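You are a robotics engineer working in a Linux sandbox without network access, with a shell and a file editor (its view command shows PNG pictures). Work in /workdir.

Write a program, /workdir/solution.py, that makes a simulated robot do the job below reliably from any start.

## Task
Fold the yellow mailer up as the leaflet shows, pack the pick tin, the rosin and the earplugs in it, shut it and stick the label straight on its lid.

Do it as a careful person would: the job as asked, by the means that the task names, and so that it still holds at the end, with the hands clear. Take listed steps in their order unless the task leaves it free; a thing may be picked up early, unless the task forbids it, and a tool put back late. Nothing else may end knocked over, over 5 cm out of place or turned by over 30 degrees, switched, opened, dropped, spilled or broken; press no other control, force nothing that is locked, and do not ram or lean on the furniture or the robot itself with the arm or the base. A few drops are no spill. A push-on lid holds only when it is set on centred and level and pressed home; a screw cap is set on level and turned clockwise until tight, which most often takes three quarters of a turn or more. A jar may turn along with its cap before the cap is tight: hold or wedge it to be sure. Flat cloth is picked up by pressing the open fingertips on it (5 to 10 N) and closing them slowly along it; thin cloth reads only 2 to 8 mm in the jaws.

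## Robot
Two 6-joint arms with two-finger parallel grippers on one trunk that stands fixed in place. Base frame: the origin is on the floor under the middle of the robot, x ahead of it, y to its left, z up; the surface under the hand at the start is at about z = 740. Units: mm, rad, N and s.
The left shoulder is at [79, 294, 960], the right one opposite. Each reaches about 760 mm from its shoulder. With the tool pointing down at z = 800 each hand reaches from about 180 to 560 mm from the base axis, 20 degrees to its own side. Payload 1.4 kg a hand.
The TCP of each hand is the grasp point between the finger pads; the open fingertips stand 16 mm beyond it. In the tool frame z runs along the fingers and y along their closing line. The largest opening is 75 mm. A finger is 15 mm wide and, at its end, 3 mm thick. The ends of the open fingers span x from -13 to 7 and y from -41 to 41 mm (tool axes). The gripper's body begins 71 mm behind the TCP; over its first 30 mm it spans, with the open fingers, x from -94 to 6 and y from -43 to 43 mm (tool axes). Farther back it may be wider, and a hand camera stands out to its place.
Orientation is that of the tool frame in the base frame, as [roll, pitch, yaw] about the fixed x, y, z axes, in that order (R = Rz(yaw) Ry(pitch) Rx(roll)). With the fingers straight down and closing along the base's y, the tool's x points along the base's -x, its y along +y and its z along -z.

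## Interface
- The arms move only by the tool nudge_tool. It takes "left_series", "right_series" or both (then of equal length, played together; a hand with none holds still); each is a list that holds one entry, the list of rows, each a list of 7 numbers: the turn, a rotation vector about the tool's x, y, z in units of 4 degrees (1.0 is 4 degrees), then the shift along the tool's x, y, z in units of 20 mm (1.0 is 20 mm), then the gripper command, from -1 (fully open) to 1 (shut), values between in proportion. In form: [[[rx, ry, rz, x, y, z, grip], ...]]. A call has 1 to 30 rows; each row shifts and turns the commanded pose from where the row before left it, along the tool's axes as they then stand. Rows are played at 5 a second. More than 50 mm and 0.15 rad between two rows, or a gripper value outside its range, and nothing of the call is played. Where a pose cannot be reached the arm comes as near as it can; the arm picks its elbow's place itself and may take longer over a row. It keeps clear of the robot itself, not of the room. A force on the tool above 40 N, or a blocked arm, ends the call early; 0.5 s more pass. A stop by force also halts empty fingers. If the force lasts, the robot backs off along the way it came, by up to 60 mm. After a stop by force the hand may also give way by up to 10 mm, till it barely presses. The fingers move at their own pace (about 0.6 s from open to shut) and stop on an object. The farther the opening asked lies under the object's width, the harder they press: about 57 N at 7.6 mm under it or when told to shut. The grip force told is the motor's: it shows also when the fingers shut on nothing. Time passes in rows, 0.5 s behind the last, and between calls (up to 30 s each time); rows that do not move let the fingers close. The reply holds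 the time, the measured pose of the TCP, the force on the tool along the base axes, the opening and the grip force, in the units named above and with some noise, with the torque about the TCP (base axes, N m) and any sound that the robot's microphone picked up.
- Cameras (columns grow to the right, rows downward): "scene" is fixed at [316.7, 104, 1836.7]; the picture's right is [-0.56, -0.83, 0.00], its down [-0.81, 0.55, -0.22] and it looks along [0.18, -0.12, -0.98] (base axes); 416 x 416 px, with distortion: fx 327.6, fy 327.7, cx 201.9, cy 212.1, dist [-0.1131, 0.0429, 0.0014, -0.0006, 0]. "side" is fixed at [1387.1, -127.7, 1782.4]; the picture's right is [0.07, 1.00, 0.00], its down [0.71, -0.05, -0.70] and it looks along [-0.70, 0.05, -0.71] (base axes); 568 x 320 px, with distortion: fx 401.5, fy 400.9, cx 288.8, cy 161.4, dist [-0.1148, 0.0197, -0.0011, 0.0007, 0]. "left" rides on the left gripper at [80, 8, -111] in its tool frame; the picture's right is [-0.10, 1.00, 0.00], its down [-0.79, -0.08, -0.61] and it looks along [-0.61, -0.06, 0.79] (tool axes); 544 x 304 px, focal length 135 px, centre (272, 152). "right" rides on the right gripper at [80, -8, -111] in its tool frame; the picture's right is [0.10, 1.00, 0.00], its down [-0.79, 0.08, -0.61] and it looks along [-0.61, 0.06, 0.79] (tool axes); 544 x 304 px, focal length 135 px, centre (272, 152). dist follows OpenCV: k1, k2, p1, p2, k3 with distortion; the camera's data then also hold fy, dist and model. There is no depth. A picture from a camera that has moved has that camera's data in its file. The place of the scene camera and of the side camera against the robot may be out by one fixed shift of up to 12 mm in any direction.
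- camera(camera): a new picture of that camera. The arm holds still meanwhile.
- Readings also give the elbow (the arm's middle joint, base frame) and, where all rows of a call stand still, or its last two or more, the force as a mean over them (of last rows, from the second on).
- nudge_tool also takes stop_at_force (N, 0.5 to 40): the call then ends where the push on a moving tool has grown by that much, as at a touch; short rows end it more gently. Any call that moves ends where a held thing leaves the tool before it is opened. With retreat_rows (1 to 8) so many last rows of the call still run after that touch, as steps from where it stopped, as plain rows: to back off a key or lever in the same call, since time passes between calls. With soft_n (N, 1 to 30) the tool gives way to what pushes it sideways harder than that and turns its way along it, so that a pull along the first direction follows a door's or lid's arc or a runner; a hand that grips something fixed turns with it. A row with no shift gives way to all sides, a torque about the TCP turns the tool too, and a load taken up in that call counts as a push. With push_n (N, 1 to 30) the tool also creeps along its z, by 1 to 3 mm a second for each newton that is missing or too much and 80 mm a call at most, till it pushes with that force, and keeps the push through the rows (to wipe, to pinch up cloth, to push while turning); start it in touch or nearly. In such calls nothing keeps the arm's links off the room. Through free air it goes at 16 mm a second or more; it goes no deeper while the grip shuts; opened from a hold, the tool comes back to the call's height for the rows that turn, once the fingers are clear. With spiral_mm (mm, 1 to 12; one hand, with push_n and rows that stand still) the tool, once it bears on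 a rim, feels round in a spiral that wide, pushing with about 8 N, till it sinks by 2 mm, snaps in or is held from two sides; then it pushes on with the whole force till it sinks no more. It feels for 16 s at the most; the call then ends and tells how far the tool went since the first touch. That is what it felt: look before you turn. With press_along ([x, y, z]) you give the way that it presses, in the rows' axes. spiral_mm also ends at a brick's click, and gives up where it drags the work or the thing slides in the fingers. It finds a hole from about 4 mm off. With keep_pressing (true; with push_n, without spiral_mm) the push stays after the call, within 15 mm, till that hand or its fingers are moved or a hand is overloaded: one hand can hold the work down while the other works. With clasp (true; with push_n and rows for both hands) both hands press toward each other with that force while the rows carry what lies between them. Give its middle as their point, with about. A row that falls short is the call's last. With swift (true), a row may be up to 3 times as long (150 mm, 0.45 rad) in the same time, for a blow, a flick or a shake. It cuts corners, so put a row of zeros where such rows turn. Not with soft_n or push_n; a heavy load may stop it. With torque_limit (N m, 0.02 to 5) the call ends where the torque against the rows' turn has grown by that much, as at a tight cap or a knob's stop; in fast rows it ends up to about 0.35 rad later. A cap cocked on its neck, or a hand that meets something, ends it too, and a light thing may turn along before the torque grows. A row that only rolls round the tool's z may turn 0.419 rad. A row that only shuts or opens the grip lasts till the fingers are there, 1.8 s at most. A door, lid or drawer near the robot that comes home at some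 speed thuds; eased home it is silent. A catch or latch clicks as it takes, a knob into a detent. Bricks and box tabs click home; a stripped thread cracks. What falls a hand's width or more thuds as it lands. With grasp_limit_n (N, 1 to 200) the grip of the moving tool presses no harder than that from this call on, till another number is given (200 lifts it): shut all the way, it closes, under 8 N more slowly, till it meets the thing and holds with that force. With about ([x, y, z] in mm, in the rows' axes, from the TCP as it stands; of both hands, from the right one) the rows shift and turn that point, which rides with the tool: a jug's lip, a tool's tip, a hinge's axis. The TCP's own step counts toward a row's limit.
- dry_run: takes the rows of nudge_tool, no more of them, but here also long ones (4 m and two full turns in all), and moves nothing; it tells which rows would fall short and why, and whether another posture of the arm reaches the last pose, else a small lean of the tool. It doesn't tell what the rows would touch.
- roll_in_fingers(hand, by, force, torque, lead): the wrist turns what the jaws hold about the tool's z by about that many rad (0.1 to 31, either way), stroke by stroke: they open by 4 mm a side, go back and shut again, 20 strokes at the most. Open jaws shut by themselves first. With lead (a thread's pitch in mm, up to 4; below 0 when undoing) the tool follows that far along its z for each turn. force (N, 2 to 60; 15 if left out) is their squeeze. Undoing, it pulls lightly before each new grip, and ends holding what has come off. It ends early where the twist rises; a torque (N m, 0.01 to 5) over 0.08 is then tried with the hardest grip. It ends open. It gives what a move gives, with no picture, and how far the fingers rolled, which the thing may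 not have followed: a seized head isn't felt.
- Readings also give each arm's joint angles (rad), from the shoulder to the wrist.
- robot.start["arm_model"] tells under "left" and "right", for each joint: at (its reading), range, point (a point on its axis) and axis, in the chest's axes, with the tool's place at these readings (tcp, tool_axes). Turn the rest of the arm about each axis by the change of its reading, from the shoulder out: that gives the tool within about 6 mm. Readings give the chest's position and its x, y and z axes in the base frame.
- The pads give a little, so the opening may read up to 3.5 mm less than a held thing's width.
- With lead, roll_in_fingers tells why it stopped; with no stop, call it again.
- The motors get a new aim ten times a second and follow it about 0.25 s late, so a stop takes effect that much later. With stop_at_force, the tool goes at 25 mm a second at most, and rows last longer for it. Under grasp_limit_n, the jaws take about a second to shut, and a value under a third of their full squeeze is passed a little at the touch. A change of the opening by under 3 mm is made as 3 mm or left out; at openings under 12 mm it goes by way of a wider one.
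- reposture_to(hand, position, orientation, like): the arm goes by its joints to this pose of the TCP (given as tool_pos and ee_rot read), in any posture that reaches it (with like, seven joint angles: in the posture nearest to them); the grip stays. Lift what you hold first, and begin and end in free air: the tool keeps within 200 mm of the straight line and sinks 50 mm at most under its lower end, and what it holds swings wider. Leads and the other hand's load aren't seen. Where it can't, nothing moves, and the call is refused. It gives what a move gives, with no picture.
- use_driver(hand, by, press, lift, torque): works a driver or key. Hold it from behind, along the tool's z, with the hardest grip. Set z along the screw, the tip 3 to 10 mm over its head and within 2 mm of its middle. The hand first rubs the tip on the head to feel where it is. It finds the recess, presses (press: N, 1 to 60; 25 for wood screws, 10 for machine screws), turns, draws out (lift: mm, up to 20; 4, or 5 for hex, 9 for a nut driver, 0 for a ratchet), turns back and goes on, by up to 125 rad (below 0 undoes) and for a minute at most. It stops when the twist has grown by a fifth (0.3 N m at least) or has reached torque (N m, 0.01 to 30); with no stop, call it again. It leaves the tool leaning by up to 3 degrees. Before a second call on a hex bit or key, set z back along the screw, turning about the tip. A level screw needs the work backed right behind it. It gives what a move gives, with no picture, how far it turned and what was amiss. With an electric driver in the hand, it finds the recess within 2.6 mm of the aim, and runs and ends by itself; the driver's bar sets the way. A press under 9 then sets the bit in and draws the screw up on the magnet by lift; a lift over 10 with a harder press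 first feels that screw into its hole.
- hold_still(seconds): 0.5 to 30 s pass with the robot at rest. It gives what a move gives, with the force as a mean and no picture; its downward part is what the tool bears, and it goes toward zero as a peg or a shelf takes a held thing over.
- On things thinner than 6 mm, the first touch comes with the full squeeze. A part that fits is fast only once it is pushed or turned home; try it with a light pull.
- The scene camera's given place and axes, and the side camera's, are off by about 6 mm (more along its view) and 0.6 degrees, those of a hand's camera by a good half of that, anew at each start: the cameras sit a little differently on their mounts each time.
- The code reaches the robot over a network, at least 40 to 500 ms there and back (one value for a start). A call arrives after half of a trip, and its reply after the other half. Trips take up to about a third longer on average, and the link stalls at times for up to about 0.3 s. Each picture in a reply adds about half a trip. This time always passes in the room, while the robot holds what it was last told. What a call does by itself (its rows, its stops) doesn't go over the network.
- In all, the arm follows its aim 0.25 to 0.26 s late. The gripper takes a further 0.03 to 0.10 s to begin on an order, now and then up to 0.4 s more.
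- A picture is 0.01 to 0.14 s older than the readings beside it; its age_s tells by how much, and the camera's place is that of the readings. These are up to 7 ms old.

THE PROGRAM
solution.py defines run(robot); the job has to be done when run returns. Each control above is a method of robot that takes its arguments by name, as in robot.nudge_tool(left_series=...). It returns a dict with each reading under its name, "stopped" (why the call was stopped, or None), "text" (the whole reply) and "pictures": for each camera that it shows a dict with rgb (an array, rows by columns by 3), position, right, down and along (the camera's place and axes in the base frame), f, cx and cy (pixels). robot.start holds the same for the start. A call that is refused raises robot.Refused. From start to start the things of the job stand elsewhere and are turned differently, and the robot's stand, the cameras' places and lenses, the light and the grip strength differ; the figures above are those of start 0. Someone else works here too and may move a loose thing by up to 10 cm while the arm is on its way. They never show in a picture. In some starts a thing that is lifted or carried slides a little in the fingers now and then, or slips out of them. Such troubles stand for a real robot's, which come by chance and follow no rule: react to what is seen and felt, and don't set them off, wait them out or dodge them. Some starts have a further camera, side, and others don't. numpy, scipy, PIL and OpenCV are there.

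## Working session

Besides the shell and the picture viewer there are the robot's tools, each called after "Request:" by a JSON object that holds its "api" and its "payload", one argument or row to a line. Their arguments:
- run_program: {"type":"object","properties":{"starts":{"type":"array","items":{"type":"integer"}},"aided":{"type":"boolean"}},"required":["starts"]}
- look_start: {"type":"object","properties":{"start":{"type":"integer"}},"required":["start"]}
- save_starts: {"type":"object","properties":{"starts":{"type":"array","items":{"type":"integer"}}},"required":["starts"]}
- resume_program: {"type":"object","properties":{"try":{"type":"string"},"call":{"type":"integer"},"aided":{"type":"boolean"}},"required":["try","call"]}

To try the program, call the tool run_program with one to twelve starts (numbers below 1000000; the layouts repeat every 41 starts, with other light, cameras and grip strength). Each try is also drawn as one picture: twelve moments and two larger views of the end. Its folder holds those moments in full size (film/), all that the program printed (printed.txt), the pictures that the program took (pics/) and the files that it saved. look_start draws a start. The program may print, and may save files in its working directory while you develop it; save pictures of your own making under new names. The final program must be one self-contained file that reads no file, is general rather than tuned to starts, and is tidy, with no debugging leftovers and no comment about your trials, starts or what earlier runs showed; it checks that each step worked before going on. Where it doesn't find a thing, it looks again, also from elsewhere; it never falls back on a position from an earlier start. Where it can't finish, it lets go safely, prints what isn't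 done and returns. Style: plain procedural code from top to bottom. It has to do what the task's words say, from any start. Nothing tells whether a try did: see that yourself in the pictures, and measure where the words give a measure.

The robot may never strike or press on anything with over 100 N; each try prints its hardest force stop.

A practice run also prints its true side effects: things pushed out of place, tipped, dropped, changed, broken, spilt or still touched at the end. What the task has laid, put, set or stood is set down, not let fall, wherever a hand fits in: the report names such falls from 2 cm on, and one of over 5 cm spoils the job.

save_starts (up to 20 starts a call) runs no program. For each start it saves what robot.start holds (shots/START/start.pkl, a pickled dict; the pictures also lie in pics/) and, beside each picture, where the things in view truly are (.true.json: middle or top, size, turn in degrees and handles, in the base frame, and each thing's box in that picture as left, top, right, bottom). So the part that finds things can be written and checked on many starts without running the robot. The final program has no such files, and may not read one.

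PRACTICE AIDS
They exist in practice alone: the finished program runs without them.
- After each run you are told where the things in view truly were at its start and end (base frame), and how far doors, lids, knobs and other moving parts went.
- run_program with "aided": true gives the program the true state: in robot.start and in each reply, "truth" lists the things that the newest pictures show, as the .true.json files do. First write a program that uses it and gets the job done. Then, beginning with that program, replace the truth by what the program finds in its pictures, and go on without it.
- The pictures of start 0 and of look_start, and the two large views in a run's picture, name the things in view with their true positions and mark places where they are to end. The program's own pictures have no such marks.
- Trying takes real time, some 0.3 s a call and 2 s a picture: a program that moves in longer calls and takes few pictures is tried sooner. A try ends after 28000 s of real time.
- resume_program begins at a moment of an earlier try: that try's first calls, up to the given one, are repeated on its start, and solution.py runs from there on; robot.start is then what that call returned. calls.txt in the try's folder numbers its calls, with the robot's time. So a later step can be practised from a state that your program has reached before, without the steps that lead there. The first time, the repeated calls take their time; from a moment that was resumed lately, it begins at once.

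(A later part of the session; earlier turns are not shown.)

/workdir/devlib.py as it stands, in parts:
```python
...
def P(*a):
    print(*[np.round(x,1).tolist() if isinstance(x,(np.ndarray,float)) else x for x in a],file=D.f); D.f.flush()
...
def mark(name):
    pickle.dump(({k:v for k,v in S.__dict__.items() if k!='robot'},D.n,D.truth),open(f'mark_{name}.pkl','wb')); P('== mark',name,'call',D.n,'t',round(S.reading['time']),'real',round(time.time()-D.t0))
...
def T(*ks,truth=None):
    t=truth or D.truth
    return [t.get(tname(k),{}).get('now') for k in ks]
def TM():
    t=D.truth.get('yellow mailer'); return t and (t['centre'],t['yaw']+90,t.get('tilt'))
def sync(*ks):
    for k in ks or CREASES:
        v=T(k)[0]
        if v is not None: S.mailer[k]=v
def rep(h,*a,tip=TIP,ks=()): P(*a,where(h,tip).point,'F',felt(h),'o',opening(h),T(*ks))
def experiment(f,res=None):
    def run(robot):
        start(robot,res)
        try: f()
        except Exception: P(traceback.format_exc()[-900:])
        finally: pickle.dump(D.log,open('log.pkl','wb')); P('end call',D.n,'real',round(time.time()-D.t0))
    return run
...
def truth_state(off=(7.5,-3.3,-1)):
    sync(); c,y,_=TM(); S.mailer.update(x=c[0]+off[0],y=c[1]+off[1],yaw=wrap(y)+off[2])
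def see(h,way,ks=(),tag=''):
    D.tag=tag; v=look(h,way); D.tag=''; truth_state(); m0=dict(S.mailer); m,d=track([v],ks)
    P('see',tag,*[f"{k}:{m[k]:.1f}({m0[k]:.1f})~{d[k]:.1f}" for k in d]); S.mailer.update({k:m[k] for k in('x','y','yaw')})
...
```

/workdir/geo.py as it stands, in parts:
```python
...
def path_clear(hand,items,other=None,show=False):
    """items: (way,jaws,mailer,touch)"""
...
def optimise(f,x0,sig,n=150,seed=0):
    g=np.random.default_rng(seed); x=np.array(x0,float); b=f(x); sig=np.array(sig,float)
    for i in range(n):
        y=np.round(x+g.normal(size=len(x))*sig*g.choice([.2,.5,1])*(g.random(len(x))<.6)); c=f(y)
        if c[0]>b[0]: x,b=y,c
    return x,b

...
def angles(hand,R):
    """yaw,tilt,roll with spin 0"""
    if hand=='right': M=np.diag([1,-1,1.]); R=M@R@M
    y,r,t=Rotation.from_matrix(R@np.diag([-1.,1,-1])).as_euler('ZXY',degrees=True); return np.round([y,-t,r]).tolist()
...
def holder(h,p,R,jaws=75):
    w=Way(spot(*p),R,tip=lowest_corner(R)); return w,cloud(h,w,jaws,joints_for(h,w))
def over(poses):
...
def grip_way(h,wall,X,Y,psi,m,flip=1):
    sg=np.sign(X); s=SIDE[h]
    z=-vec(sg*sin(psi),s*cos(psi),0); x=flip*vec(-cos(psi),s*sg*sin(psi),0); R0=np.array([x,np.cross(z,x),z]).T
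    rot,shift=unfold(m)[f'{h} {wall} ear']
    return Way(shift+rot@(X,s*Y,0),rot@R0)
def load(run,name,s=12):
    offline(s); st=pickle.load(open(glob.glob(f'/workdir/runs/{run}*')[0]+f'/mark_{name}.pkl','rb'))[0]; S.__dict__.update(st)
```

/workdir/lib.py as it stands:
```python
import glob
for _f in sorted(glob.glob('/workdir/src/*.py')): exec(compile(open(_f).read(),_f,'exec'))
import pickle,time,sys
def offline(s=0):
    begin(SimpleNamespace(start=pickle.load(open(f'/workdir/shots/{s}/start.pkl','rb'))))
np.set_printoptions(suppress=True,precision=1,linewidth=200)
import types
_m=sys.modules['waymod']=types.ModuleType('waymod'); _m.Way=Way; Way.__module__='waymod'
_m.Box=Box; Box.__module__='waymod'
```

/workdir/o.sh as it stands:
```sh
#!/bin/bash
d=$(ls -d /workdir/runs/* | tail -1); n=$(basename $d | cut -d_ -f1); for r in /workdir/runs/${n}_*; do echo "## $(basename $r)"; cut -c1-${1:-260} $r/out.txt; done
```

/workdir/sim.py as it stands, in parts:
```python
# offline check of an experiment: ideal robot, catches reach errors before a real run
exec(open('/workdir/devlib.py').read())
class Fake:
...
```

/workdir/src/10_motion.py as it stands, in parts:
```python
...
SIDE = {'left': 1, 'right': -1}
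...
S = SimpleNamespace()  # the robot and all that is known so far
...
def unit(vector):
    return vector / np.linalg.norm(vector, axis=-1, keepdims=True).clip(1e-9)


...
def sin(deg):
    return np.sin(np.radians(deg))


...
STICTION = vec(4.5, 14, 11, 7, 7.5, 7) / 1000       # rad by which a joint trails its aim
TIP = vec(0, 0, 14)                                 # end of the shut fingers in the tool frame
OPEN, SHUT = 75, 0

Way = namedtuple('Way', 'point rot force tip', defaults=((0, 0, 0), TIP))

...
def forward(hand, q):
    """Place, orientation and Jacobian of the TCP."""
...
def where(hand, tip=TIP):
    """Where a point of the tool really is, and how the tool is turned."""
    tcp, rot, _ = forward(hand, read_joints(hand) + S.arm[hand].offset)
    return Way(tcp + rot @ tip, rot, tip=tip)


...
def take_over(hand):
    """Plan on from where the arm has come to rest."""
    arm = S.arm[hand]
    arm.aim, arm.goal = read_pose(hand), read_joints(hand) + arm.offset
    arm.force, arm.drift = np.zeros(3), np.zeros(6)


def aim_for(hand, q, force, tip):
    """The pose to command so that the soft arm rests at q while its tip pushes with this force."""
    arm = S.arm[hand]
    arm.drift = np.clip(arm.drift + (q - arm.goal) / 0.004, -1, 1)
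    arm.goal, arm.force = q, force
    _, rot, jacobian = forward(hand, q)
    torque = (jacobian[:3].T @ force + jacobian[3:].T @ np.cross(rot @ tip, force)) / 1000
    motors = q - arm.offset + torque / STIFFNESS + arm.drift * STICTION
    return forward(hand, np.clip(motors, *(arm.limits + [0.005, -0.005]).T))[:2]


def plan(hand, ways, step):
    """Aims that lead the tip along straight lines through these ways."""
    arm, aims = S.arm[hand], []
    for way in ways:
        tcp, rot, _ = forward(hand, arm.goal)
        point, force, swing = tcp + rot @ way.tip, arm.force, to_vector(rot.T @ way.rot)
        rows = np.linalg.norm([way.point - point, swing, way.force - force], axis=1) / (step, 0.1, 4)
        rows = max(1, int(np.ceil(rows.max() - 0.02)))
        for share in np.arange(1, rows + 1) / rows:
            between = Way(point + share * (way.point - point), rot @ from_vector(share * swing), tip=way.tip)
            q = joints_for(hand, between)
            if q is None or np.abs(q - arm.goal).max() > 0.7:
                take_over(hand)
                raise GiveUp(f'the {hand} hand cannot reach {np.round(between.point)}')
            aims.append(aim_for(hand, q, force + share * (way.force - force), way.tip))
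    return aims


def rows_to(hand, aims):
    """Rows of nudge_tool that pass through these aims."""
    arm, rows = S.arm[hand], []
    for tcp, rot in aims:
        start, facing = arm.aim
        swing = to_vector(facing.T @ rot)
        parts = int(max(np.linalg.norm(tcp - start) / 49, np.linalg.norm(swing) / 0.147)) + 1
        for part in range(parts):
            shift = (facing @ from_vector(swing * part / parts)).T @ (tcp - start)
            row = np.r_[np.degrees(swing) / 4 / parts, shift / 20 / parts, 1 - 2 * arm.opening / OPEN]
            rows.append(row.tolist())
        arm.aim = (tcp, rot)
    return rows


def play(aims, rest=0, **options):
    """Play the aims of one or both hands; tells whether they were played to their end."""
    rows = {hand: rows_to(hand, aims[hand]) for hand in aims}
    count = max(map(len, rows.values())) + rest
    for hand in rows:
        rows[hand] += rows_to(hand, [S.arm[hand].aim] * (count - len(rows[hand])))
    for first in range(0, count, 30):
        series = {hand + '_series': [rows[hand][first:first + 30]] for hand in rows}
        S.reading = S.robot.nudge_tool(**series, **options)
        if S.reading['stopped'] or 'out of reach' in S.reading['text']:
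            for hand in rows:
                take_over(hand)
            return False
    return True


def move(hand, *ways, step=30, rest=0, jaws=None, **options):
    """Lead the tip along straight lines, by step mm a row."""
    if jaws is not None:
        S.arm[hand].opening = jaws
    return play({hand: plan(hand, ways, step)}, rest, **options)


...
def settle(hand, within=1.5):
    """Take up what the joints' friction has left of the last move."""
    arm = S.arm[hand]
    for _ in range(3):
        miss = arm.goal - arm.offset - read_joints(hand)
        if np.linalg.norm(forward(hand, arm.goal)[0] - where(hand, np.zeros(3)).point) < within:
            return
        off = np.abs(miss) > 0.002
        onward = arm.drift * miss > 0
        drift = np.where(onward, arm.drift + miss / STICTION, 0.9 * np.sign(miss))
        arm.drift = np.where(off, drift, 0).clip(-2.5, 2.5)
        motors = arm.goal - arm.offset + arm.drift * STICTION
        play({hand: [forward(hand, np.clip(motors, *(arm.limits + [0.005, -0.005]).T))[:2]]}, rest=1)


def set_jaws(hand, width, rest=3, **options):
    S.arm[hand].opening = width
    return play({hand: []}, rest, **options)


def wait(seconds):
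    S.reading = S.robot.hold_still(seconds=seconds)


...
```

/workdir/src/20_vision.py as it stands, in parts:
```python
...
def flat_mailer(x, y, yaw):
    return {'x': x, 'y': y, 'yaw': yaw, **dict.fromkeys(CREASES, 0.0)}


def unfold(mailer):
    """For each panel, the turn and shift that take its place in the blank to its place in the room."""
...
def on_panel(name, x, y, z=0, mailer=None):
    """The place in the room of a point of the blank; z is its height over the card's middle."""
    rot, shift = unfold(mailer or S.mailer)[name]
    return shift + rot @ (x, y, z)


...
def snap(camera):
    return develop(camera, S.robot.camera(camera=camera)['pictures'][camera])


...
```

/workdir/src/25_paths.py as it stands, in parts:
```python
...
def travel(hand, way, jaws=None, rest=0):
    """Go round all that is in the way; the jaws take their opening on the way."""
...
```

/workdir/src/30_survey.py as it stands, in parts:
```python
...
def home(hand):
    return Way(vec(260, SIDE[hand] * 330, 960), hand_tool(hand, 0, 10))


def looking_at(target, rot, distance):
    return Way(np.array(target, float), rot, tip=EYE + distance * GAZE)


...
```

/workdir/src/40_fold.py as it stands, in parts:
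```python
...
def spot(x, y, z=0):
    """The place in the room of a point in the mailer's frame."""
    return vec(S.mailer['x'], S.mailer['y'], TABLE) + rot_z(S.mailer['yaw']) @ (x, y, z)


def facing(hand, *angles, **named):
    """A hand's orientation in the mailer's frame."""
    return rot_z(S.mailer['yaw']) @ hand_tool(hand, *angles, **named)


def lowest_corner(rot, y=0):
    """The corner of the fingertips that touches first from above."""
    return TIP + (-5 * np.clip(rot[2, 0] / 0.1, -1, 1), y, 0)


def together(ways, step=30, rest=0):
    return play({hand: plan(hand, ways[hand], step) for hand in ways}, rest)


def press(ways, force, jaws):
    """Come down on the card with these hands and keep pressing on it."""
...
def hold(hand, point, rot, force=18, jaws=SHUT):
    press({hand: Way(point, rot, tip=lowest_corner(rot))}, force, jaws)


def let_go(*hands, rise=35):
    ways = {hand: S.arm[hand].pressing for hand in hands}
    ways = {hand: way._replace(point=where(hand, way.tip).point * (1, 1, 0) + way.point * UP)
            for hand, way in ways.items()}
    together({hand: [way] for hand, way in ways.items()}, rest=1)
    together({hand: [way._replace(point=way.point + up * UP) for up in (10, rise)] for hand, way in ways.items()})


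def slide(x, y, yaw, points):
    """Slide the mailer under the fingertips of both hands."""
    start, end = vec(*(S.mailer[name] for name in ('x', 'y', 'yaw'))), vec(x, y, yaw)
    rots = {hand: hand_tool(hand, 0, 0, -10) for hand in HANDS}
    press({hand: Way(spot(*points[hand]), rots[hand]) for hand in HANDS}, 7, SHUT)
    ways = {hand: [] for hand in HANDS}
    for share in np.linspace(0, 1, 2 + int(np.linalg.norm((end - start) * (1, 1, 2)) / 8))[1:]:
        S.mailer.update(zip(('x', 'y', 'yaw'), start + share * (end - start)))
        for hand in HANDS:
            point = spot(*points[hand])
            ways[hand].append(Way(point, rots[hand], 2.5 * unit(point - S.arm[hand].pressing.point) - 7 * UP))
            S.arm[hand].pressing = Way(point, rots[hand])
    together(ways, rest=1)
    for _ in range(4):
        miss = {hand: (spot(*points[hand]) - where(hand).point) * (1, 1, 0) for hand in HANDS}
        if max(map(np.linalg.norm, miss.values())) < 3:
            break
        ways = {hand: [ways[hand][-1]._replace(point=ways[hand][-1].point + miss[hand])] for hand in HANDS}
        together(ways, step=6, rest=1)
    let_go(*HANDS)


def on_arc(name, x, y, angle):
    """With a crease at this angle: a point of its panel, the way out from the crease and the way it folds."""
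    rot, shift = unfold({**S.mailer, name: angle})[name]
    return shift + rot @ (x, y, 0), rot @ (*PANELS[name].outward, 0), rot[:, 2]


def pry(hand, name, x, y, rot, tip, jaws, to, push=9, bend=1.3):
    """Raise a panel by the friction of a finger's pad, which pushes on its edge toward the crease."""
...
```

View /workdir/v/m.png

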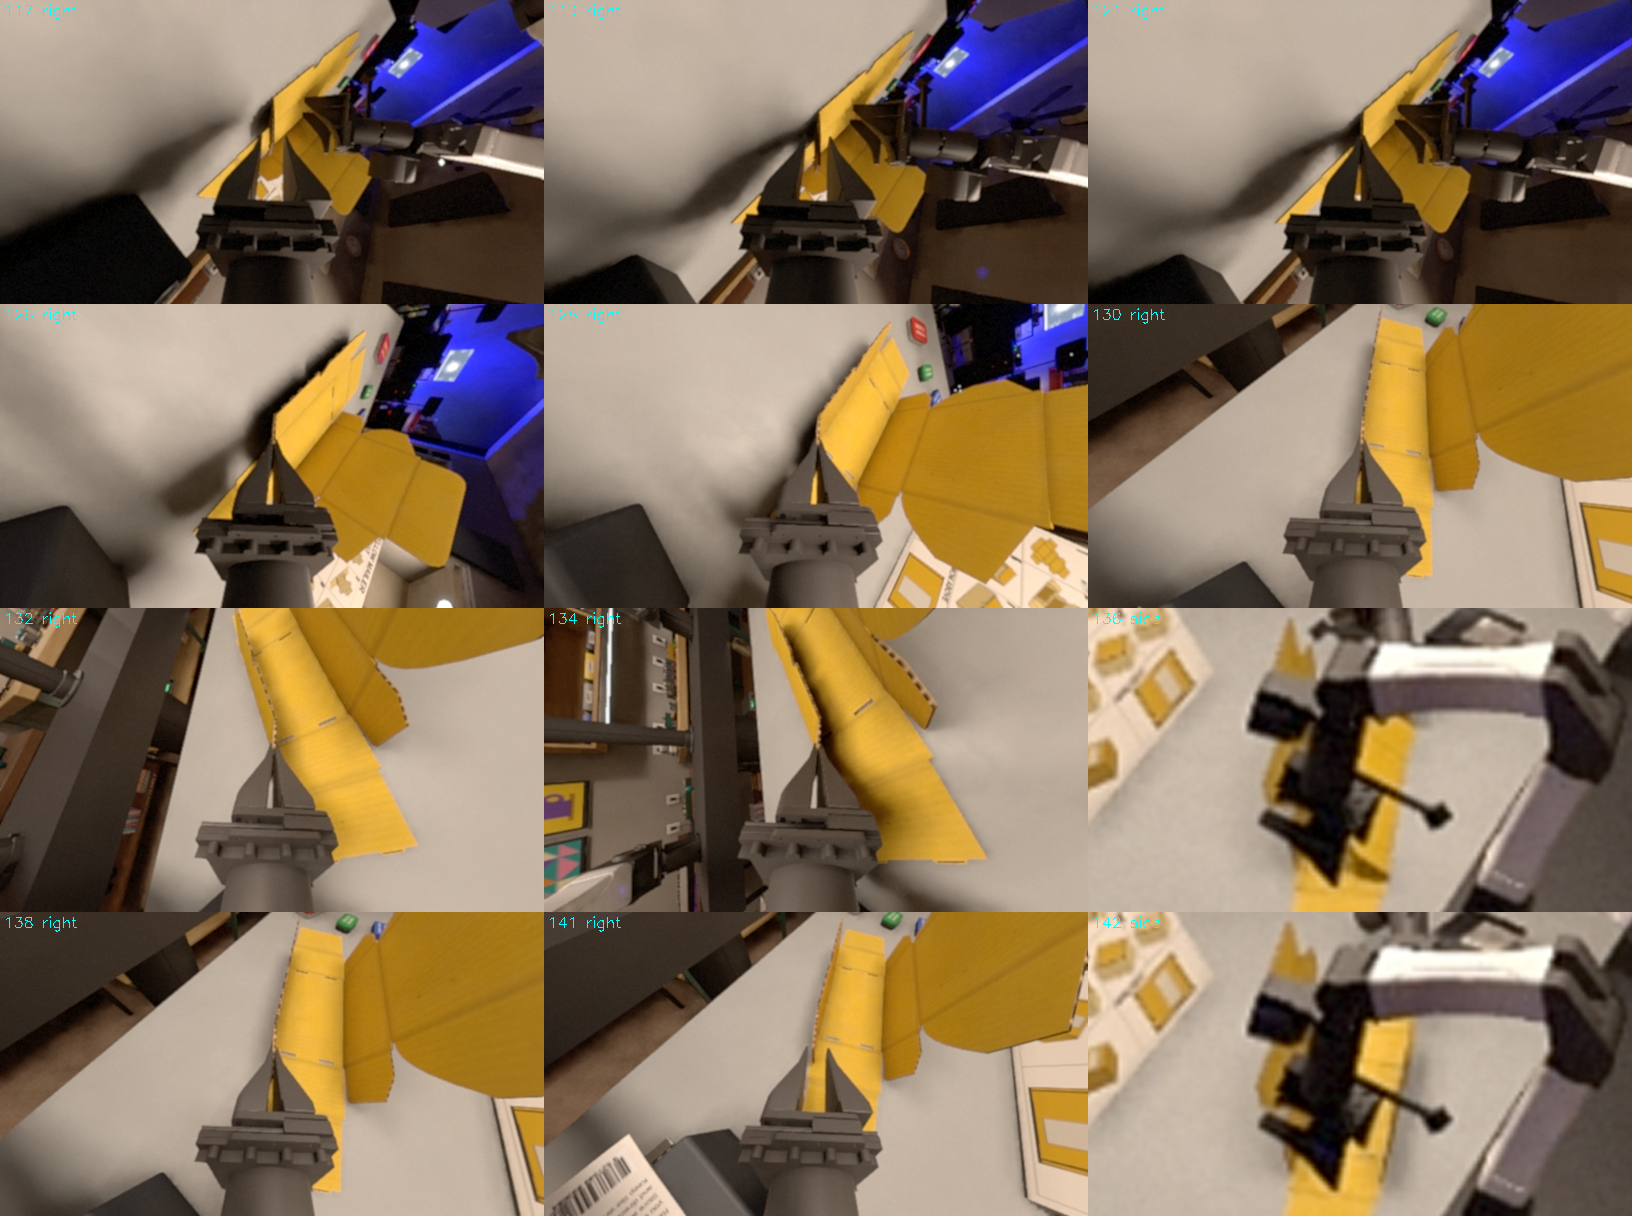

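```bash
cd /workdir
cat > t.py <<'E'
from geo import *
load('039','front')
h='left'; S.mailer.update(flat_mailer(400,0,0)); S.mailer.update(front=86,back=86)
wall,first=sys.argv[1],int(sys.argv[2]); ear=f'left {wall} ear'; sg=1 if wall=='back' else -1
if not first: S.mailer[f"left {'front' if sg>0 else 'back'} ear"]=86
K=(0,70,145)
def run(x,show=False):
    it=[]; H=x[9:12]
    if min(H)<16 or max(H)>36: return (-99,'')
    w,o=holder('right',(-5,-35,3),facing('right',-90,32),0)
    for a in (-20,0,25,50,75,100,122,145):
        m={**S.mailer,ear:a}; R=facing(h,*[np.interp(a,K,x[i:9:3]) for i in range(3)])
        it.append((Way(on_panel(ear,sg*(59+np.interp(a,K,H)),140,-6,m),R),0,m,[(ear,-1,'f')]))
    return path_clear(h,it,o,show)
f=over([(380,0),(415,0)])(run)
starts=[[-90,48,0]*3,[0,0,-55,0,15,-45,0,25,-25],[-45,35,-35,-45,35,-25,-30,30,-10]]
for x0 in starts:
    x,b=optimise(f,x0+[24,24,24],[14,8,10]*3+[3,3,3],n=170); print(wall,first,x,b,flush=True)
E
(timeout 280 python t.py back 1 > a.txt & timeout 280 python t.py back 0 > b.txt; wait); cat a.txt b.txt; (timeout 280 python t.py front 1 > a.txt & timeout 280 python t.py front 0 > b.txt; wait); cat a.txt b.txt
```

```text
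back 1 [-84.  59. -19. -80.  60.  16. -76.  60.   5.  24.  26.  25.] (-0.6, 'f+/left wing', 2)
back 1 [-24.  12. -63.   4.  -3. -59.  15.  28. -59.  20.  21.  23.] (6.9, 'f-/left back ear', 0)
back 1 [-61.  54. -54. -80.  54.  16. -41.  46.   2.  23.  22.  29.] (0.6, 'rail/left wing', 3)
back 0 [-84.  59. -19. -80.  60.  16. -76.  60.   5.  24.  26.  25.] (-0.6, 'f+/left wing', 2)
back 0 [-25.  17. -70. -15.  -1. -58.  18.  13. -65.  21.  24.  26.] (5.8, 'f-/left back ear', 0)
back 0 [-59.  56. -43. -49.  50.  14. -44.  39.   6.  30.  25.  26.] (-2.7, 'f-/left back ear', 0)
front 1 [-78.  42.  17. -80.  41.  18. -86.  56.  -4.  21.  18.  27.] (9.8, 'f+/left front ear', 0)
front 1 [ 25.  17. -54. -17.  35. -26. -19.  28. -38.  28.  16.  23.] (3.2, 'elbow', 0)
front 1 [-12.  45. -43. -35.  35. -17. -39.  34. -32.  24.  21.  26.] (3.0, 'f+/left front ear', 0)
front 0 [-78.  42.  17. -80.  41.  18. -86.  56.  -4.  21.  18.  27.] (9.8, 'f+/left front ear', 0)
front 0 [ 25.  17. -54. -17.  35. -26. -19.  28. -38.  28.  16.  23.] (3.2, 'elbow', 0)
front 0 [-12.  45. -43. -35.  35. -17. -39.  34. -32.  24.  21.  26.] (3.0, 'f+/left front ear', 0)
```

```bash
cd /workdir; python - <<'E'
s=open('src/40_fold.py').read()
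a=s.index('def slide('); b=s.index('def on_arc(')
s=s[:a]+'''def slide(x, y, yaw, points):
    """Slide the mailer under the fingertips of both hands."""
    def fingertip(hand):
        return Way(spot(*points[hand]), facing(hand, 0, 0, -10))

    start, end = vec(*(S.mailer[name] for name in ('x', 'y', 'yaw'))), vec(x, y, yaw)
    press({hand: fingertip(hand) for hand in HANDS}, 7, SHUT)
    ways = {hand: [] for hand in HANDS}
    for share in np.linspace(0, 1, 2 + int(np.linalg.norm((end - start) * (1, 1, 4)) / 8))[1:]:
        S.mailer.update(zip(('x', 'y', 'yaw'), start + share * (end - start)))
        for hand in HANDS:
            before, S.arm[hand].pressing = S.arm[hand].pressing, fingertip(hand)
            ways[hand].append(fingertip(hand)._replace(force=2.5 * unit(fingertip(hand).point - before.point) - 7 * UP))
    together(ways, rest=1)
    for _ in range(4):
        miss = {hand: (spot(*points[hand]) - where(hand).point) * (1, 1, 0) for hand in HANDS}
        if max(map(np.linalg.norm, miss.values())) < 3:
            break
        ways = {hand: [ways[hand][-1]._replace(point=ways[hand][-1].point + miss[hand])] for hand in HANDS}
        together(ways, step=6, rest=1)
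    let_go(*HANDS)


'''+s[b:]
s+='''

# For the ears of each wall: where the fingertips push, and the hand's angles at 0 and at 145 degrees.
TUCKING = {'back': (82, (-15, 5, -60), (15, 20, -60)), 'front': (-82, (-80, 45, 12), (-84, 50, 4))}


def behind_ear(hand, wall, angle, force=0):
    x, first, last = TUCKING[wall]
    point, _, normal = on_arc(f'{hand} {wall} ear', x, SIDE[hand] * 140, angle)
    rot = facing(hand, *(vec(*first) + (vec(*last) - first) * np.clip(angle / 145, 0, 1)))
    return Way(point - 6 * normal, rot, force * normal)


def backed_off(way, by):
    return Way(way.point - by * way.rot[:, 2], way.rot, tip=way.tip)
'''
open('src/40_fold.py','w').write(s)
E
cat > solution.py <<'E'
exec(open('/workdir/devlib.py').read())
def ear(h,wall,top=148):
    e=f'{h} {wall} ear'; ks=(e,'front','back',h+' wing'); a0=S.mailer[e]; P('--',e)
    w=behind_ear(h,wall,a0-22); travel(h,backed_off(w,45),SHUT); move(h,w,step=12,rest=1); snap(h); rep(h,'at',w.point,ks=ks)
    for A in (np.arange(a0,90,8),np.linspace(92,top,9)):
        W=[behind_ear(h,wall,a,1.5) for a in A]; move(h,*W,step=10,rest=2); snap(h); rep(h,A[-1],W[-1].point,ks=ks)
    wait(10); snap(h); rep(h,'held',ks=ks)
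    W=[behind_ear(h,wall,a,0) for a in np.arange(top-10,64,-12)]; move(h,*W,backed_off(W[-1],50),step=15); snap(h); rep(h,'off',ks=ks); P(TM()); sync()
def exp():
    truth_state(); travel('right',home('right'))
    slide(400,0,0,{h:(0,SIDE[h]*225,3) for h in HANDS})
    for h in HANDS:
        o=OTHER[h]; travel(o,home(o))
        LK=lambda:looking_at(spot(0,SIDE[h]*80,30),facing(h,-50,10,-20),230)
        see(h,LK(),('front','back')); travel(h,home(h))
        hold(o,spot(-5,SIDE[o]*30,3),facing(o,-90,30),12,SHUT); rep(o,'hold'); mark('held'+h)
        see(h,LK(),('front','back'))
        ear(h,'back'); ear(h,'front')
        see(h,LK(),('front','back',h+' front ear',h+' back ear'))
        mark('ears'+h); let_go(o,rise=60)
    mark('ears')
run=experiment(exp,('039','front'))
E
```

```text
(no output)
```

Request:
{"api": "resume_program", "payload": {
  "try": "039_start12",
  "call": 142,
  "aided": true
}}

```text
start 12: the program ran to its end; ended at 473 s after 79 calls; force stops 0; side effects: none; picture: runs/040_start12/film.png
truly, at the start (base frame, mm): yellow mailer middle [334.0, 1.0, 741.0], turned -89.0 degrees; pick tin middle [260.0, 361.0, 748.0], turned -108.0 degrees; yellow mailer inside top [338.0, 1.0, 743.0], turned -89.0 degrees; rosin middle [469.0, 374.0, 748.0], turned -80.0 degrees; earplugs middle [374.0, 350.0, 748.0], turned -97.0 degrees; label middle [342.0, -362.0, 815.0], turned -102.0 degrees; yellow mailer left inner wall middle [330.0, 221.0, 741.0], turned to 0.0 degrees (shut 90.0, open 0.0); yellow mailer left wall top middle [330.0, 181.0, 741.0], turned to 0.0 degrees (shut 90.0, open 0.0); yellow mailer front wall middle [238.0, -1.0, 741.0], turned to 0.0 degrees (shut 90.0, open 0.0); yellow mailer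 right front ear middle [241.0, -128.0, 741.0], turned to -0.0 degrees (shut 90.0, open 0.0); yellow mailer left outer wall middle [331.0, 141.0, 741.0], turned to -0.0 degrees (shut 90.0, open 0.0); yellow mailer right outer wall middle [336.0, -140.0, 741.0], turned to -0.0 degrees (shut 90.0, open 0.0); yellow mailer left back ear middle [426.0, 129.0, 741.0], turned to 0.0 degrees (shut 90.0, open 0.0); yellow mailer right wall top middle [337.0, -180.0, 741.0], turned to 0.0 degrees (shut 90.0, open 0.0); yellow mailer back wall middle [430.0, 2.0, 741.0], turned to -0.0 degrees (shut 90.0, open 0.0); yellow mailer left front ear middle [237.0, 125.0, 741.0], turned to -0.0 degrees (shut 90.0, open 0.0)
truly, at the end (base frame, mm): yellow mailer middle [409.0, -3.0, 741.0], turned -93.0 degrees; pick tin middle [260.0, 361.0, 748.0], turned -108.0 degrees; rosin middle [469.0, 374.0, 748.0], turned -80.0 degrees; earplugs middle [374.0, 350.0, 748.0], turned -97.0 degrees; label middle [340.0, -365.0, 815.0], turned -100.0 degrees; yellow mailer right front ear middle [363.0, -100.0, 782.0], turned to 90.1 degrees (shut 90.0, open 0.0); yellow mailer front wall middle [342.0, 1.0, 777.0], turned to 76.2 degrees (shut 90.0, open 0.0); yellow mailer right outer wall middle [403.0, -143.0, 742.0], turned to 0.0 degrees (shut 90.0, open 0.0); yellow mailer right wall top middle [401.0, -183.0, 742.0], turned to -0.0 degrees (shut 90.0, open 0.0); yellow mailer left back ear middle [463.0, 98.0, 785.0], turned to 84.5 degrees (shut 90.0, open 0.0); yellow mailer right back ear middle [454.0, -107.0, 785.0], turned to 85.9 degrees (shut 90.0, open 0.0); yellow mailer back wall middle [483.0, -6.0, 776.0], turned to 66.4 degrees (shut 90.0, open 0.0); yellow mailer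 left front ear middle [350.0, 127.0, 777.0], turned to 5.7 degrees (shut 90.0, open 0.0); yellow mailer right inner wall middle [399.0, -223.0, 741.0], turned to 0.0 degrees (shut 90.0, open 0.0); yellow mailer left outer wall middle [416.0, 138.0, 741.0], turned to -0.0 degrees (shut 90.0, open 0.0); yellow mailer lid middle [521.0, -8.0, 862.0], turned to 0.1 degrees (shut 90.0, open 0.0)
truly, parts that move: yellow mailer left inner wall turns from 90 (shut) to 0 (open) degrees: 0 at the start, -0.1 to 0 on the way, 0 at the end; yellow mailer left wall top turns from 90 (shut) to 0 (open) degrees: 0 at the start, 0 to 0.1 on the way, 0 at the end; yellow mailer front wall turns from 90 (shut) to 0 (open) degrees: 0 at the start, 0 to 142.5 on the way, 76.2 at the end; yellow mailer right front ear turns from 90 (shut) to 0 (open) degrees: -0 at the start, -23.1 to 151.2 on the way, 90.1 at the end; yellow mailer left outer wall turns from 90 (shut) to 0 (open) degrees: -0 at the start, -0 to -0 on the way, -0 at the end; yellow mailer right outer wall turns from 90 (shut) to 0 (open) degrees: -0 at the start, -0 to 1.9 on the way, 0 at the end; yellow mailer left back ear turns from 90 (shut) to 0 (open) degrees: 0 at the start, -0.1 to 142.2 on the way, 84.5 at the end; yellow mailer right wall top turns from 90 (shut) to 0 (open) degrees: 0 at the start, 0 to 0.2 on the way, -0 at the end
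```

```bash
cd /workdir; ./o.sh; python mont.py - 1:13
```

```text
## 040_start12
see  x:403.5(404.5)~0.6 y:-4.5(-2.3)~0.2 yaw:3.0(4.0)~0.1 front:85.4(84.4)~0.4 back:76.6(78.5)~0.7
hold [393.2, -34.1, 745.3] F [-0.7, -0.7, 15.1] o 0.0 []
== mark heldleft call 158 t 318 real 221
see  x:404.4(404.5)~0.6 y:-4.7(-2.3)~0.2 yaw:3.1(4.0)~0.1 front:85.1(84.4)~0.4 back:77.5(78.5)~0.8
-- left back ear
at [480.8, 134.5, 759.9] [476.4, 134.1, 758.7] F [3.3, 0.1, -0.5] o 0.0 [-0.1, 84.4, 78.5, -12.5]
87.9 [423.2, 104.0, 772.0] [420.3, 103.0, 772.3] F [1.6, 1.5, -1.7] o 0.0 [87.9, 84.4, 82.1, -12.5]
148.0 [438.4, 66.5, 769.3] [440.9, 68.0, 768.8] F [-1.7, 1.3, 1.9] o 0.0 [141.3, 84.4, 66.6, -12.5]
held [441.9, 67.7, 769.5] F [-1.6, 1.1, 1.6] o 0.0 [142.2, 84.4, 66.6, -12.5]
off [412.4, 161.6, 793.0] F [0.1, 0.5, -1.1] o 0.0 [84.6, 84.4, 66.6, -12.5]
([397.0, 1.0, 741.0], 5.0, 0)
-- left front ear
at [314.8, 125.1, 762.3] [316.2, 124.7, 762.3] F [-0.4, 0.6, 1.1] o 0.0 [-1.2, 84.4, 66.6, -12.5]
86.8 [376.8, 102.2, 768.3] [349.2, 106.6, 754.3] F [-5.6, 3.5, 2.4] o 0.0 [13.3, 96.9, 66.7, -12.5]
148.0 [365.6, 62.6, 767.0] [353.5, 62.3, 762.8] F [0.6, 0.5, 1.2] o 0.0 [6.7, 95.6, 67.0, -12.5]
held [352.6, 61.9, 762.1] F [-0.0, 0.5, 0.9] o 0.0 [6.7, 95.2, 67.0, -12.5]
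off [356.5, 151.6, 800.2] F [1.1, -1.2, -1.3] o 0.0 [5.8, 84.8, 67.0, -12.5]
([409.0, -2.0, 741.0], -3.0, 0)
see  x:417.0(416.5)~0.2 y:-7.6(-5.3)~0.2 yaw:-3.6(-4.0)~0.1 front:81.3(84.8)~1.3 back:64.5(67.0)~0.3 left front ear:0.7(5.8)~1.0 left back ear:84.7(84.5)~6.0
== mark earsleft call 184 t 384 real 364
see  x:417.8(416.5)~0.4 y:-6.7(-5.3)~0.2 yaw:-3.5(-4.0)~0.1 front:84.6(84.8)~0.3 back:65.9(67.0)~0.3
hold [407.5, 23.0, 744.1] F [0.7, 1.4, 15.2] o 0.0 []
== mark heldright call 193 t 405 real 388
see  x:415.8(416.5)~0.4 y:-4.5(-5.3)~0.2 yaw:-3.0(-4.0)~0.1 front:84.0(84.8)~0.3 back:65.6(67.0)~0.4
-- right back ear
at [499.6, -141.0, 753.0] [496.8, -142.5, 750.6] F [3.4, -0.8, -1.6] o 0.0 [-7.2, 84.8, 67.0, 0.0]
88.8 [441.5, -112.8, 778.2] [439.6, -112.5, 777.4] F [2.1, -1.9, -1.4] o 0.0 [88.7, 84.8, 82.8, 0.0]
148.0 [456.0, -75.9, 772.9] [454.8, -78.8, 769.6] F [-1.4, -1.6, 2.2] o 0.0 [143.6, 84.8, 66.4, 0.0]
held [454.6, -78.1, 769.5] F [-1.3, -1.2, 1.5] o 0.0 [144.3, 84.8, 66.4, 0.0]
off [433.7, -170.3, 799.9] F [-0.3, 0.2, -0.9] o 0.0 [85.9, 84.8, 66.4, 0.0]
([409.0, -3.0, 741.0], -3.0, 0)
-- right front ear
at [330.3, -136.7, 762.8] [327.9, -137.5, 759.4] F [-2.2, -0.6, 1.0] o 0.0 [4.9, 84.8, 66.4, 0.0]
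84.9 [388.2, -112.7, 768.0] [386.9, -113.9, 766.0] F [-1.7, -1.9, 0.5] o 0.0 [84.9, 86.2, 66.4, 0.0]
148.0 [377.4, -71.8, 766.8] [371.7, -71.0, 764.3] F [1.5, -0.5, 1.1] o 0.0 [149.6, 76.2, 66.4, 0.0]
held [370.6, -71.0, 763.8] F [1.3, -0.5, 1.2] o 0.0 [151.2, 76.2, 66.4, 0.0]
off [362.5, -139.5, 807.0] F [1.3, 7.8, -3.1] o 0.0 [90.1, 76.2, 66.4, 0.0]
([409.0, -3.0, 741.0], -3.0, 0)
see  x:414.6(416.5)~0.4 y:-4.7(-6.3)~0.2 yaw:-2.9(-4.0)~0.1 front:76.8(76.2)~0.4 back:64.2(66.4)~0.4 right front ear:90.2(90.1)~6.0 right back ear:86.1(85.9)~6.0
== mark earsright call 219 t 470 real 529
== mark ears call 221 t 473 real 533
end call 221 real 533
```

View /workdir/v/m.png

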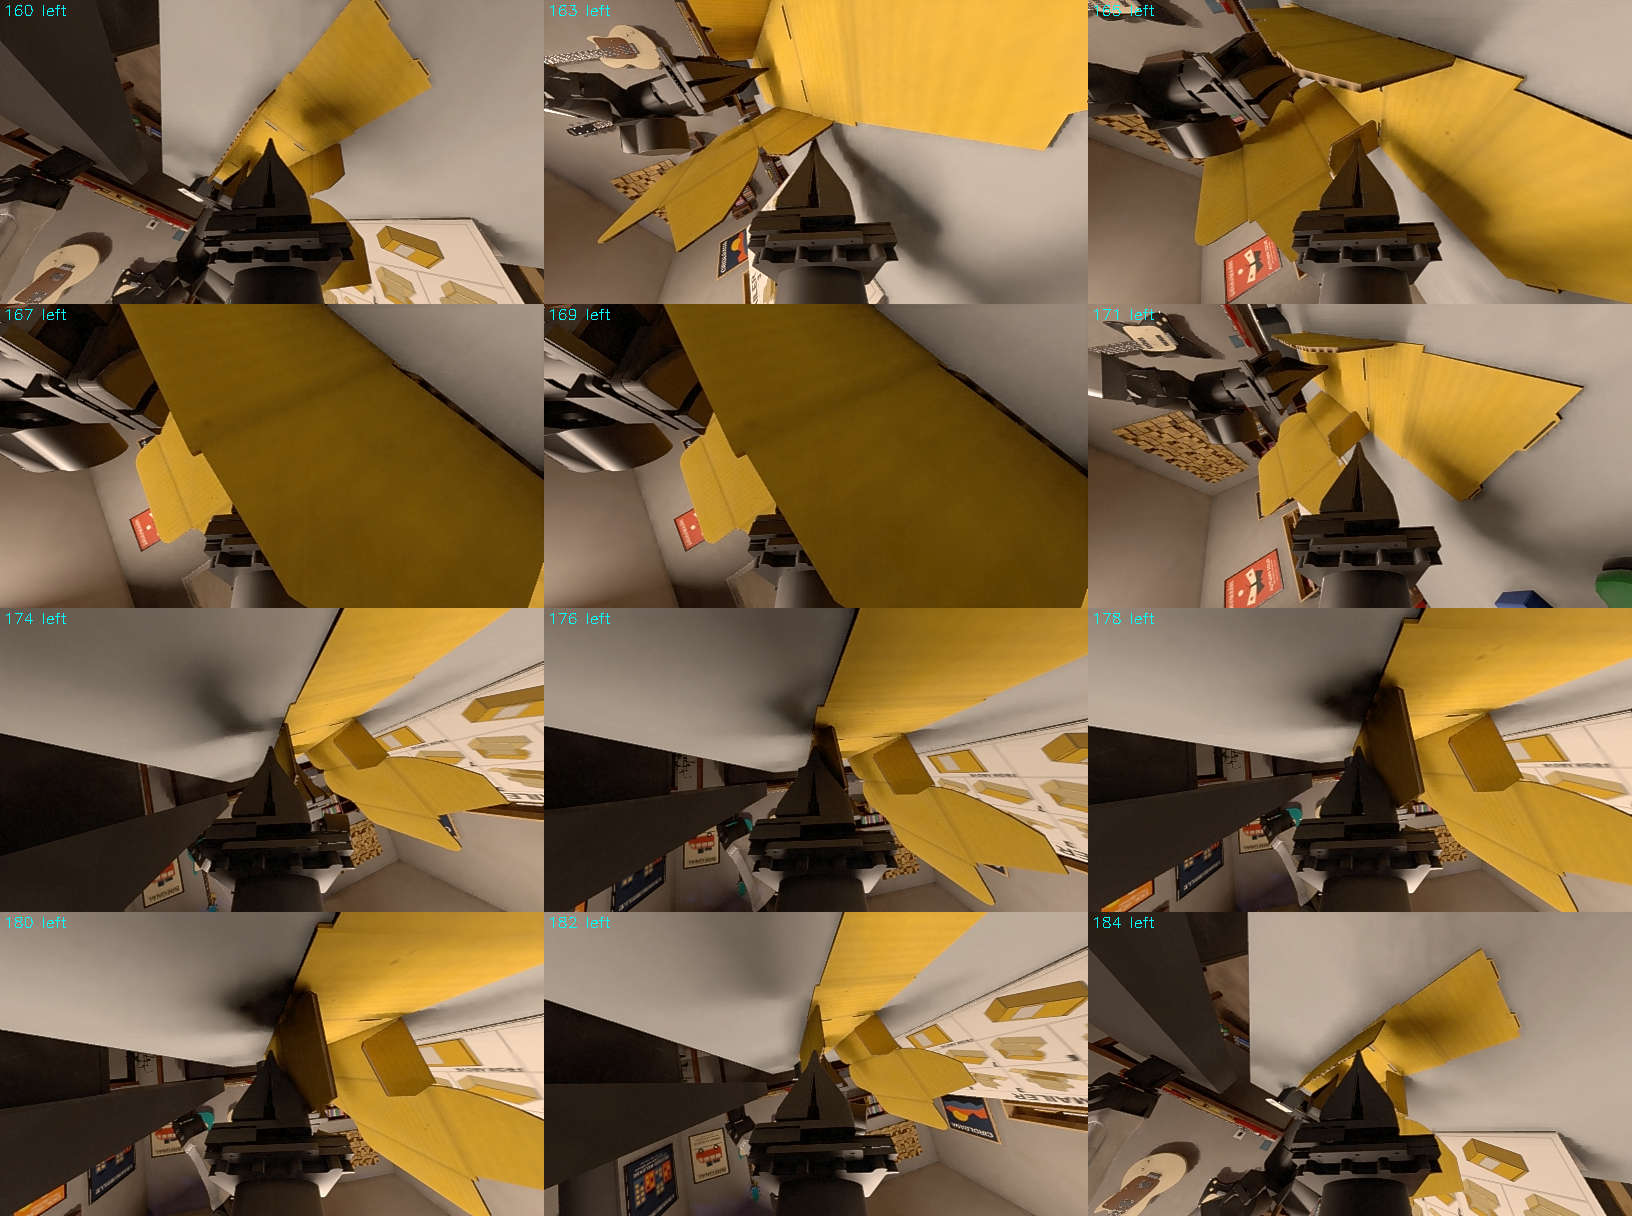

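```bash
cd /workdir
python - <<'E'
s=open('src/10_motion.py').read()
s=s.replace("    return forward(hand, np.clip(motors, *(arm.limits + [0.005, -0.005]).T))[:2]\n","    return motor_aim(hand, motors)\n")
s=s.replace("def aim_for(","""def motor_aim(hand, motors):
    arm = S.arm[hand]
    return *forward(hand, np.clip(motors, *(arm.limits + [0.005, -0.005]).T))[:2], arm.opening


def aim_for(""")
s=s.replace("        motors = arm.goal - arm.offset + arm.drift * STICTION\n        play({hand: [forward(hand, np.clip(motors, *(arm.limits + [0.005, -0.005]).T))[:2]]}, rest=1)","        play({hand: [motor_aim(hand, arm.goal - arm.offset + arm.drift * STICTION)]}, rest=1)")
s=s.replace("    for tcp, rot in aims:","    for tcp, rot, jaws in aims:").replace("1 - 2 * arm.opening / OPEN]","1 - 2 * jaws / OPEN]")
s=s.replace("[S.arm[hand].aim] * (count","[(*S.arm[hand].aim, S.arm[hand].opening)] * (count")
s=s.replace("Way = namedtuple('Way', 'point rot force tip', defaults=((0, 0, 0), TIP))","Way = namedtuple('Way', 'point rot force tip jaws', defaults=((0, 0, 0), TIP, None))")
s=s.replace("""    for way in ways:
        tcp, rot, _ = forward(hand, arm.goal)
""","""    for way in ways:
        arm.opening = arm.opening if way.jaws is None else way.jaws
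        tcp, rot, _ = forward(hand, arm.goal)
""")
open('src/10_motion.py','w').write(s)
s=open('src/40_fold.py').read()
s=s.replace("'front': (-82, (-80, 45, 12), (-84, 50, 4))","'front': (-77, (-80, 45, 30), (-84, 50, 0))")
s+='''

def behind_wall(hand, wall, angle, force=0):
    x, first, _ = TUCKING[wall]
    point, _, normal = on_arc(wall, np.sign(x) * 112, SIDE[hand] * 80, angle)
    return Way(point - 6 * normal, facing(hand, *first), force * normal)


def over_the_top(hand, outer, inner, lean, jaws, force=1.5):
    """The way in which the inner finger pushes the inner wall, with the two walls at these angles."""
    share = np.clip((inner - 60) / 120, 0, 1)
    state = {**S.mailer, hand + ' outer': outer, hand + ' rim': 90 * share, hand + ' inner': inner - 90 * share}
    rot, shift = unfold(state)[hand + ' inner']
    point = shift + rot @ (-15, SIDE[hand] * 226, -CARD)
    return Way(point, facing(hand, 0, 15, -lean), force * rot[:, 2], TIP - (0, SIDE[hand] * (jaws / 2 + 1.5), 0), jaws)
'''
open('src/40_fold.py','w').write(s)
E
cat >> devlib.py <<'E'
def ear(h,wall,top=148):
    e=f'{h} {wall} ear'; ks=(e,'front','back'); a0=S.mailer[e]; P('--',e)
    w=behind_ear(h,wall,a0-22); travel(h,backed_off(w,45),SHUT); move(h,w,step=12,rest=1)
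    for A in (np.arange(a0,50,8),np.linspace(56,top,12)):
        W=[behind_ear(h,wall,a,1.5) for a in A]; move(h,*W,step=10,rest=2); snap(h); rep(h,A[-1],W[-1].point,ks=ks)
    wait(10)
    W=[behind_ear(h,wall,a,0) for a in np.arange(top-10,64,-12)]; move(h,*W,backed_off(W[-1],50),step=15); snap(h); rep(h,'off',ks=ks); P(TM()); sync()
def upright(h,wall):
    a0=S.mailer[wall]; w=behind_wall(h,wall,a0-12); travel(h,backed_off(w,50),SHUT)
    move(h,w,*[behind_wall(h,wall,a,1) for a in np.linspace(a0,93,5)],step=10,rest=2); snap(h); P(wall,T(wall))
    w=behind_wall(h,wall,70); move(h,w,backed_off(w,50),step=12); snap(h); sync(); P(wall,T(wall))
E
cat > solution.py <<'E'
exec(open('/workdir/devlib.py').read())
def exp():
    h='left'; o='right'; truth_state(); ks=(h+' outer',h+' rim',h+' inner','front','back',h+' front ear',h+' back ear')
    travel(h,home(h)); hold(o,spot(-5,SIDE[o]*40,3),facing(o,-90,32),20,SHUT)
    LK=lambda:looking_at(spot(0,SIDE[h]*130,30),facing(h,-50,10,-20),230)
    see(h,LK(),('front','back')); ear(h,'front'); upright(h,'back'); upright(h,'front'); mark('ready')
    see(h,LK(),('front','back'))
    R=facing(h,0,0,-10,0); tip=lowest_corner(R,SIDE[h]*25)
    pry(h,h+' inner',-5,SIDE[h]*257,R,tip,50,116,bend=1.6); see(h,LK(),(h+' inner',)); P(T(*ks)); mark('pried')
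    C=S.mailer[h+' inner']+S.mailer[h+' rim']
    w=over_the_top(h,0,C-22,35,0,0); travel(h,backed_off(w,50),SHUT); move(h,w,step=12)
    def go(W,t): move(h,*W,step=10,rest=2); snap(h); snap('side'); rep(h,t,W[-1].point,tip=W[-1].tip,ks=ks)
    go([over_the_top(h,a,C+8,35-a/4,0) for a in np.arange(0,46,5)],'A45')
    go([over_the_top(h,a,C+8,35-a/3.3,min(54,(a-45)*2)) for a in np.arange(50,91,5)],'A90')
    go([over_the_top(h,90,c,6,54,2.5) for c in np.linspace(C+8,110,6)],'C110')
    mark('over')
    go([over_the_top(h,90,c,0,14+42*sin(c),2.5) for c in np.linspace(115,150,6)],'C150')
    go([over_the_top(h,90,c,0,14+42*sin(c),1) for c in np.linspace(155,175,4)],'C175')
    set_jaws(h,0,rest=8,grasp_limit_n=20); snap(h); rep(h,'shut',S.reading[h+'_grip_force'],ks=ks); wait(3)
    w=where(h); set_jaws(h,30,rest=3,grasp_limit_n=200); snap(h); rep(h,'open',ks=ks); take_over(h); move(h,backed_off(w,70),step=15); see(h,LK()); P(T(*ks))
    mark('rolled')
run=experiment(exp,('040','ears'))
E
```

```text
(no output)
```

Request:
{"api": "resume_program", "payload": {
  "try": "040_start12",
  "call": 221,
  "aided": true
}}

```text
start 12: the program ran to its end; ended at 517 s after 15 calls; force stops 0; side effects: merch mailer is still touched; picture: runs/041_start12/film.png
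truly, at the start (base frame, mm): yellow mailer middle [334.0, 1.0, 741.0], turned -89.0 degrees; pick tin middle [260.0, 361.0, 748.0], turned -108.0 degrees; yellow mailer inside top [338.0, 1.0, 743.0], turned -89.0 degrees; rosin middle [469.0, 374.0, 748.0], turned -80.0 degrees; earplugs middle [374.0, 350.0, 748.0], turned -97.0 degrees; label middle [342.0, -362.0, 815.0], turned -102.0 degrees; yellow mailer left inner wall middle [330.0, 221.0, 741.0], turned to 0.0 degrees (shut 90.0, open 0.0); yellow mailer left wall top middle [330.0, 181.0, 741.0], turned to 0.0 degrees (shut 90.0, open 0.0); yellow mailer front wall middle [238.0, -1.0, 741.0], turned to 0.0 degrees (shut 90.0, open 0.0); yellow mailer right front ear middle [241.0, -128.0, 741.0], turned to -0.0 degrees (shut 90.0, open 0.0); yellow mailer left outer wall middle [331.0, 141.0, 741.0], turned to -0.0 degrees (shut 90.0, open 0.0); yellow mailer right outer wall middle [336.0, -140.0, 741.0], turned to -0.0 degrees (shut 90.0, open 0.0); yellow mailer left back ear middle [426.0, 129.0, 741.0], turned to 0.0 degrees (shut 90.0, open 0.0); yellow mailer right wall top middle [337.0, -180.0, 741.0], turned to 0.0 degrees (shut 90.0, open 0.0); yellow mailer back wall middle [430.0, 2.0, 741.0], turned to -0.0 degrees (shut 90.0, open 0.0); yellow mailer left front ear middle [237.0, 125.0, 741.0], turned to -0.0 degrees (shut 90.0, open 0.0)
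truly, at the end (base frame, mm): yellow mailer middle [409.0, -3.0, 741.0], turned -93.0 degrees; pick tin middle [260.0, 361.0, 748.0], turned -108.0 degrees; yellow mailer inside top [413.0, -3.0, 743.0], turned -93.0 degrees; rosin middle [469.0, 374.0, 748.0], turned -80.0 degrees; earplugs middle [374.0, 350.0, 748.0], turned -97.0 degrees; label middle [340.0, -365.0, 815.0], turned -100.0 degrees; yellow mailer right front ear middle [363.0, -100.0, 782.0], turned to 90.1 degrees (shut 90.0, open 0.0); yellow mailer front wall middle [342.0, 1.0, 777.0], turned to 76.7 degrees (shut 90.0, open 0.0); yellow mailer left front ear middle [373.0, 99.0, 782.0], turned to 90.3 degrees (shut 90.0, open 0.0); yellow mailer right back ear middle [454.0, -106.0, 785.0], turned to 85.9 degrees (shut 90.0, open 0.0); yellow mailer left wall top middle [418.0, 178.0, 742.0], turned to 0.0 degrees (shut 90.0, open 0.0); yellow mailer left outer wall middle [416.0, 138.0, 741.0], turned to -0.0 degrees (shut 90.0, open 0.0); yellow mailer right outer wall middle [403.0, -143.0, 742.0], turned to 0.0 degrees (shut 90.0, open 0.0); yellow mailer back wall middle [483.0, -6.0, 776.0], turned to 66.5 degrees (shut 90.0, open 0.0); yellow mailer left inner wall middle [420.0, 218.0, 742.0], turned to 0.0 degrees (shut 90.0, open 0.0); yellow mailer left back ear middle [463.0, 98.0, 785.0], turned to 84.5 degrees (shut 90.0, open 0.0)
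truly, parts that move: yellow mailer left inner wall turns from 90 (shut) to 0 (open) degrees: 0 at the start, -0.1 to 0 on the way, 0 at the end; yellow mailer left wall top turns from 90 (shut) to 0 (open) degrees: 0 at the start, 0 to 0.1 on the way, 0 at the end; yellow mailer front wall turns from 90 (shut) to 0 (open) degrees: 0 at the start, 0 to 96.9 on the way, 76.7 at the end; yellow mailer right front ear turns from 90 (shut) to 0 (open) degrees: -0 at the start, -0 to 151.2 on the way, 90.1 at the end; yellow mailer left outer wall turns from 90 (shut) to 0 (open) degrees: -0 at the start, -0 to -0 on the way, -0 at the end; yellow mailer right outer wall turns from 90 (shut) to 0 (open) degrees: -0 at the start, -0 to 0.1 on the way, 0 at the end; yellow mailer left back ear turns from 90 (shut) to 0 (open) degrees: 0 at the start, -0.1 to 142.2 on the way, 84.5 at the end; yellow mailer right wall top turns from 90 (shut) to 0 (open) degrees: 0 at the start, 0 to 0.2 on the way, -0 at the end
```

```bash
cd /workdir; ./o.sh; python mont.py - -15:
```

```text
## 041_start12
see  x:415.8(416.5)~0.7 y:-6.9(-6.3)~0.3 yaw:-4.0(-4.0)~0.2 front:76.6(76.2)~0.5 back:63.8(66.4)~0.9
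-- left front ear
45.7 [385.5, 127.7, 764.8] [384.5, 129.4, 764.2] F [-2.9, 1.3, 0.8] o 0.0 [33.0, 92.3, 66.5]
148.0 [382.9, 64.8, 765.3] [377.9, 65.6, 762.5] F [-0.4, 1.2, 1.0] o 0.0 [150.8, 77.0, 66.5]
off [380.9, 153.4, 799.9] F [1.3, -0.2, -0.5] o 0.0 [90.3, 76.7, 66.5]
([409.0, -3.0, 741.0], -3.0, 0)
Traceback (most recent call last):
  File "<string>", line 50, in run
  File "solution.py", line 6, in exp
    see(h,LK(),('front','back')); ear(h,'front'); upright(h,'back'); upright(h,'front'); mark('ready')
                                                  ~~~~~~~^^^^^^^^^^
  File "<string>", line 88, in upright
  File "/workdir/src/25_paths.py", line 117, in travel
    raise GiveUp(f'the {hand} hand cannot reach {np.round(way.point)}')
<run_path>.GiveUp: the left hand cannot reach [526. 109. 806.]

end call 236 real 406
```

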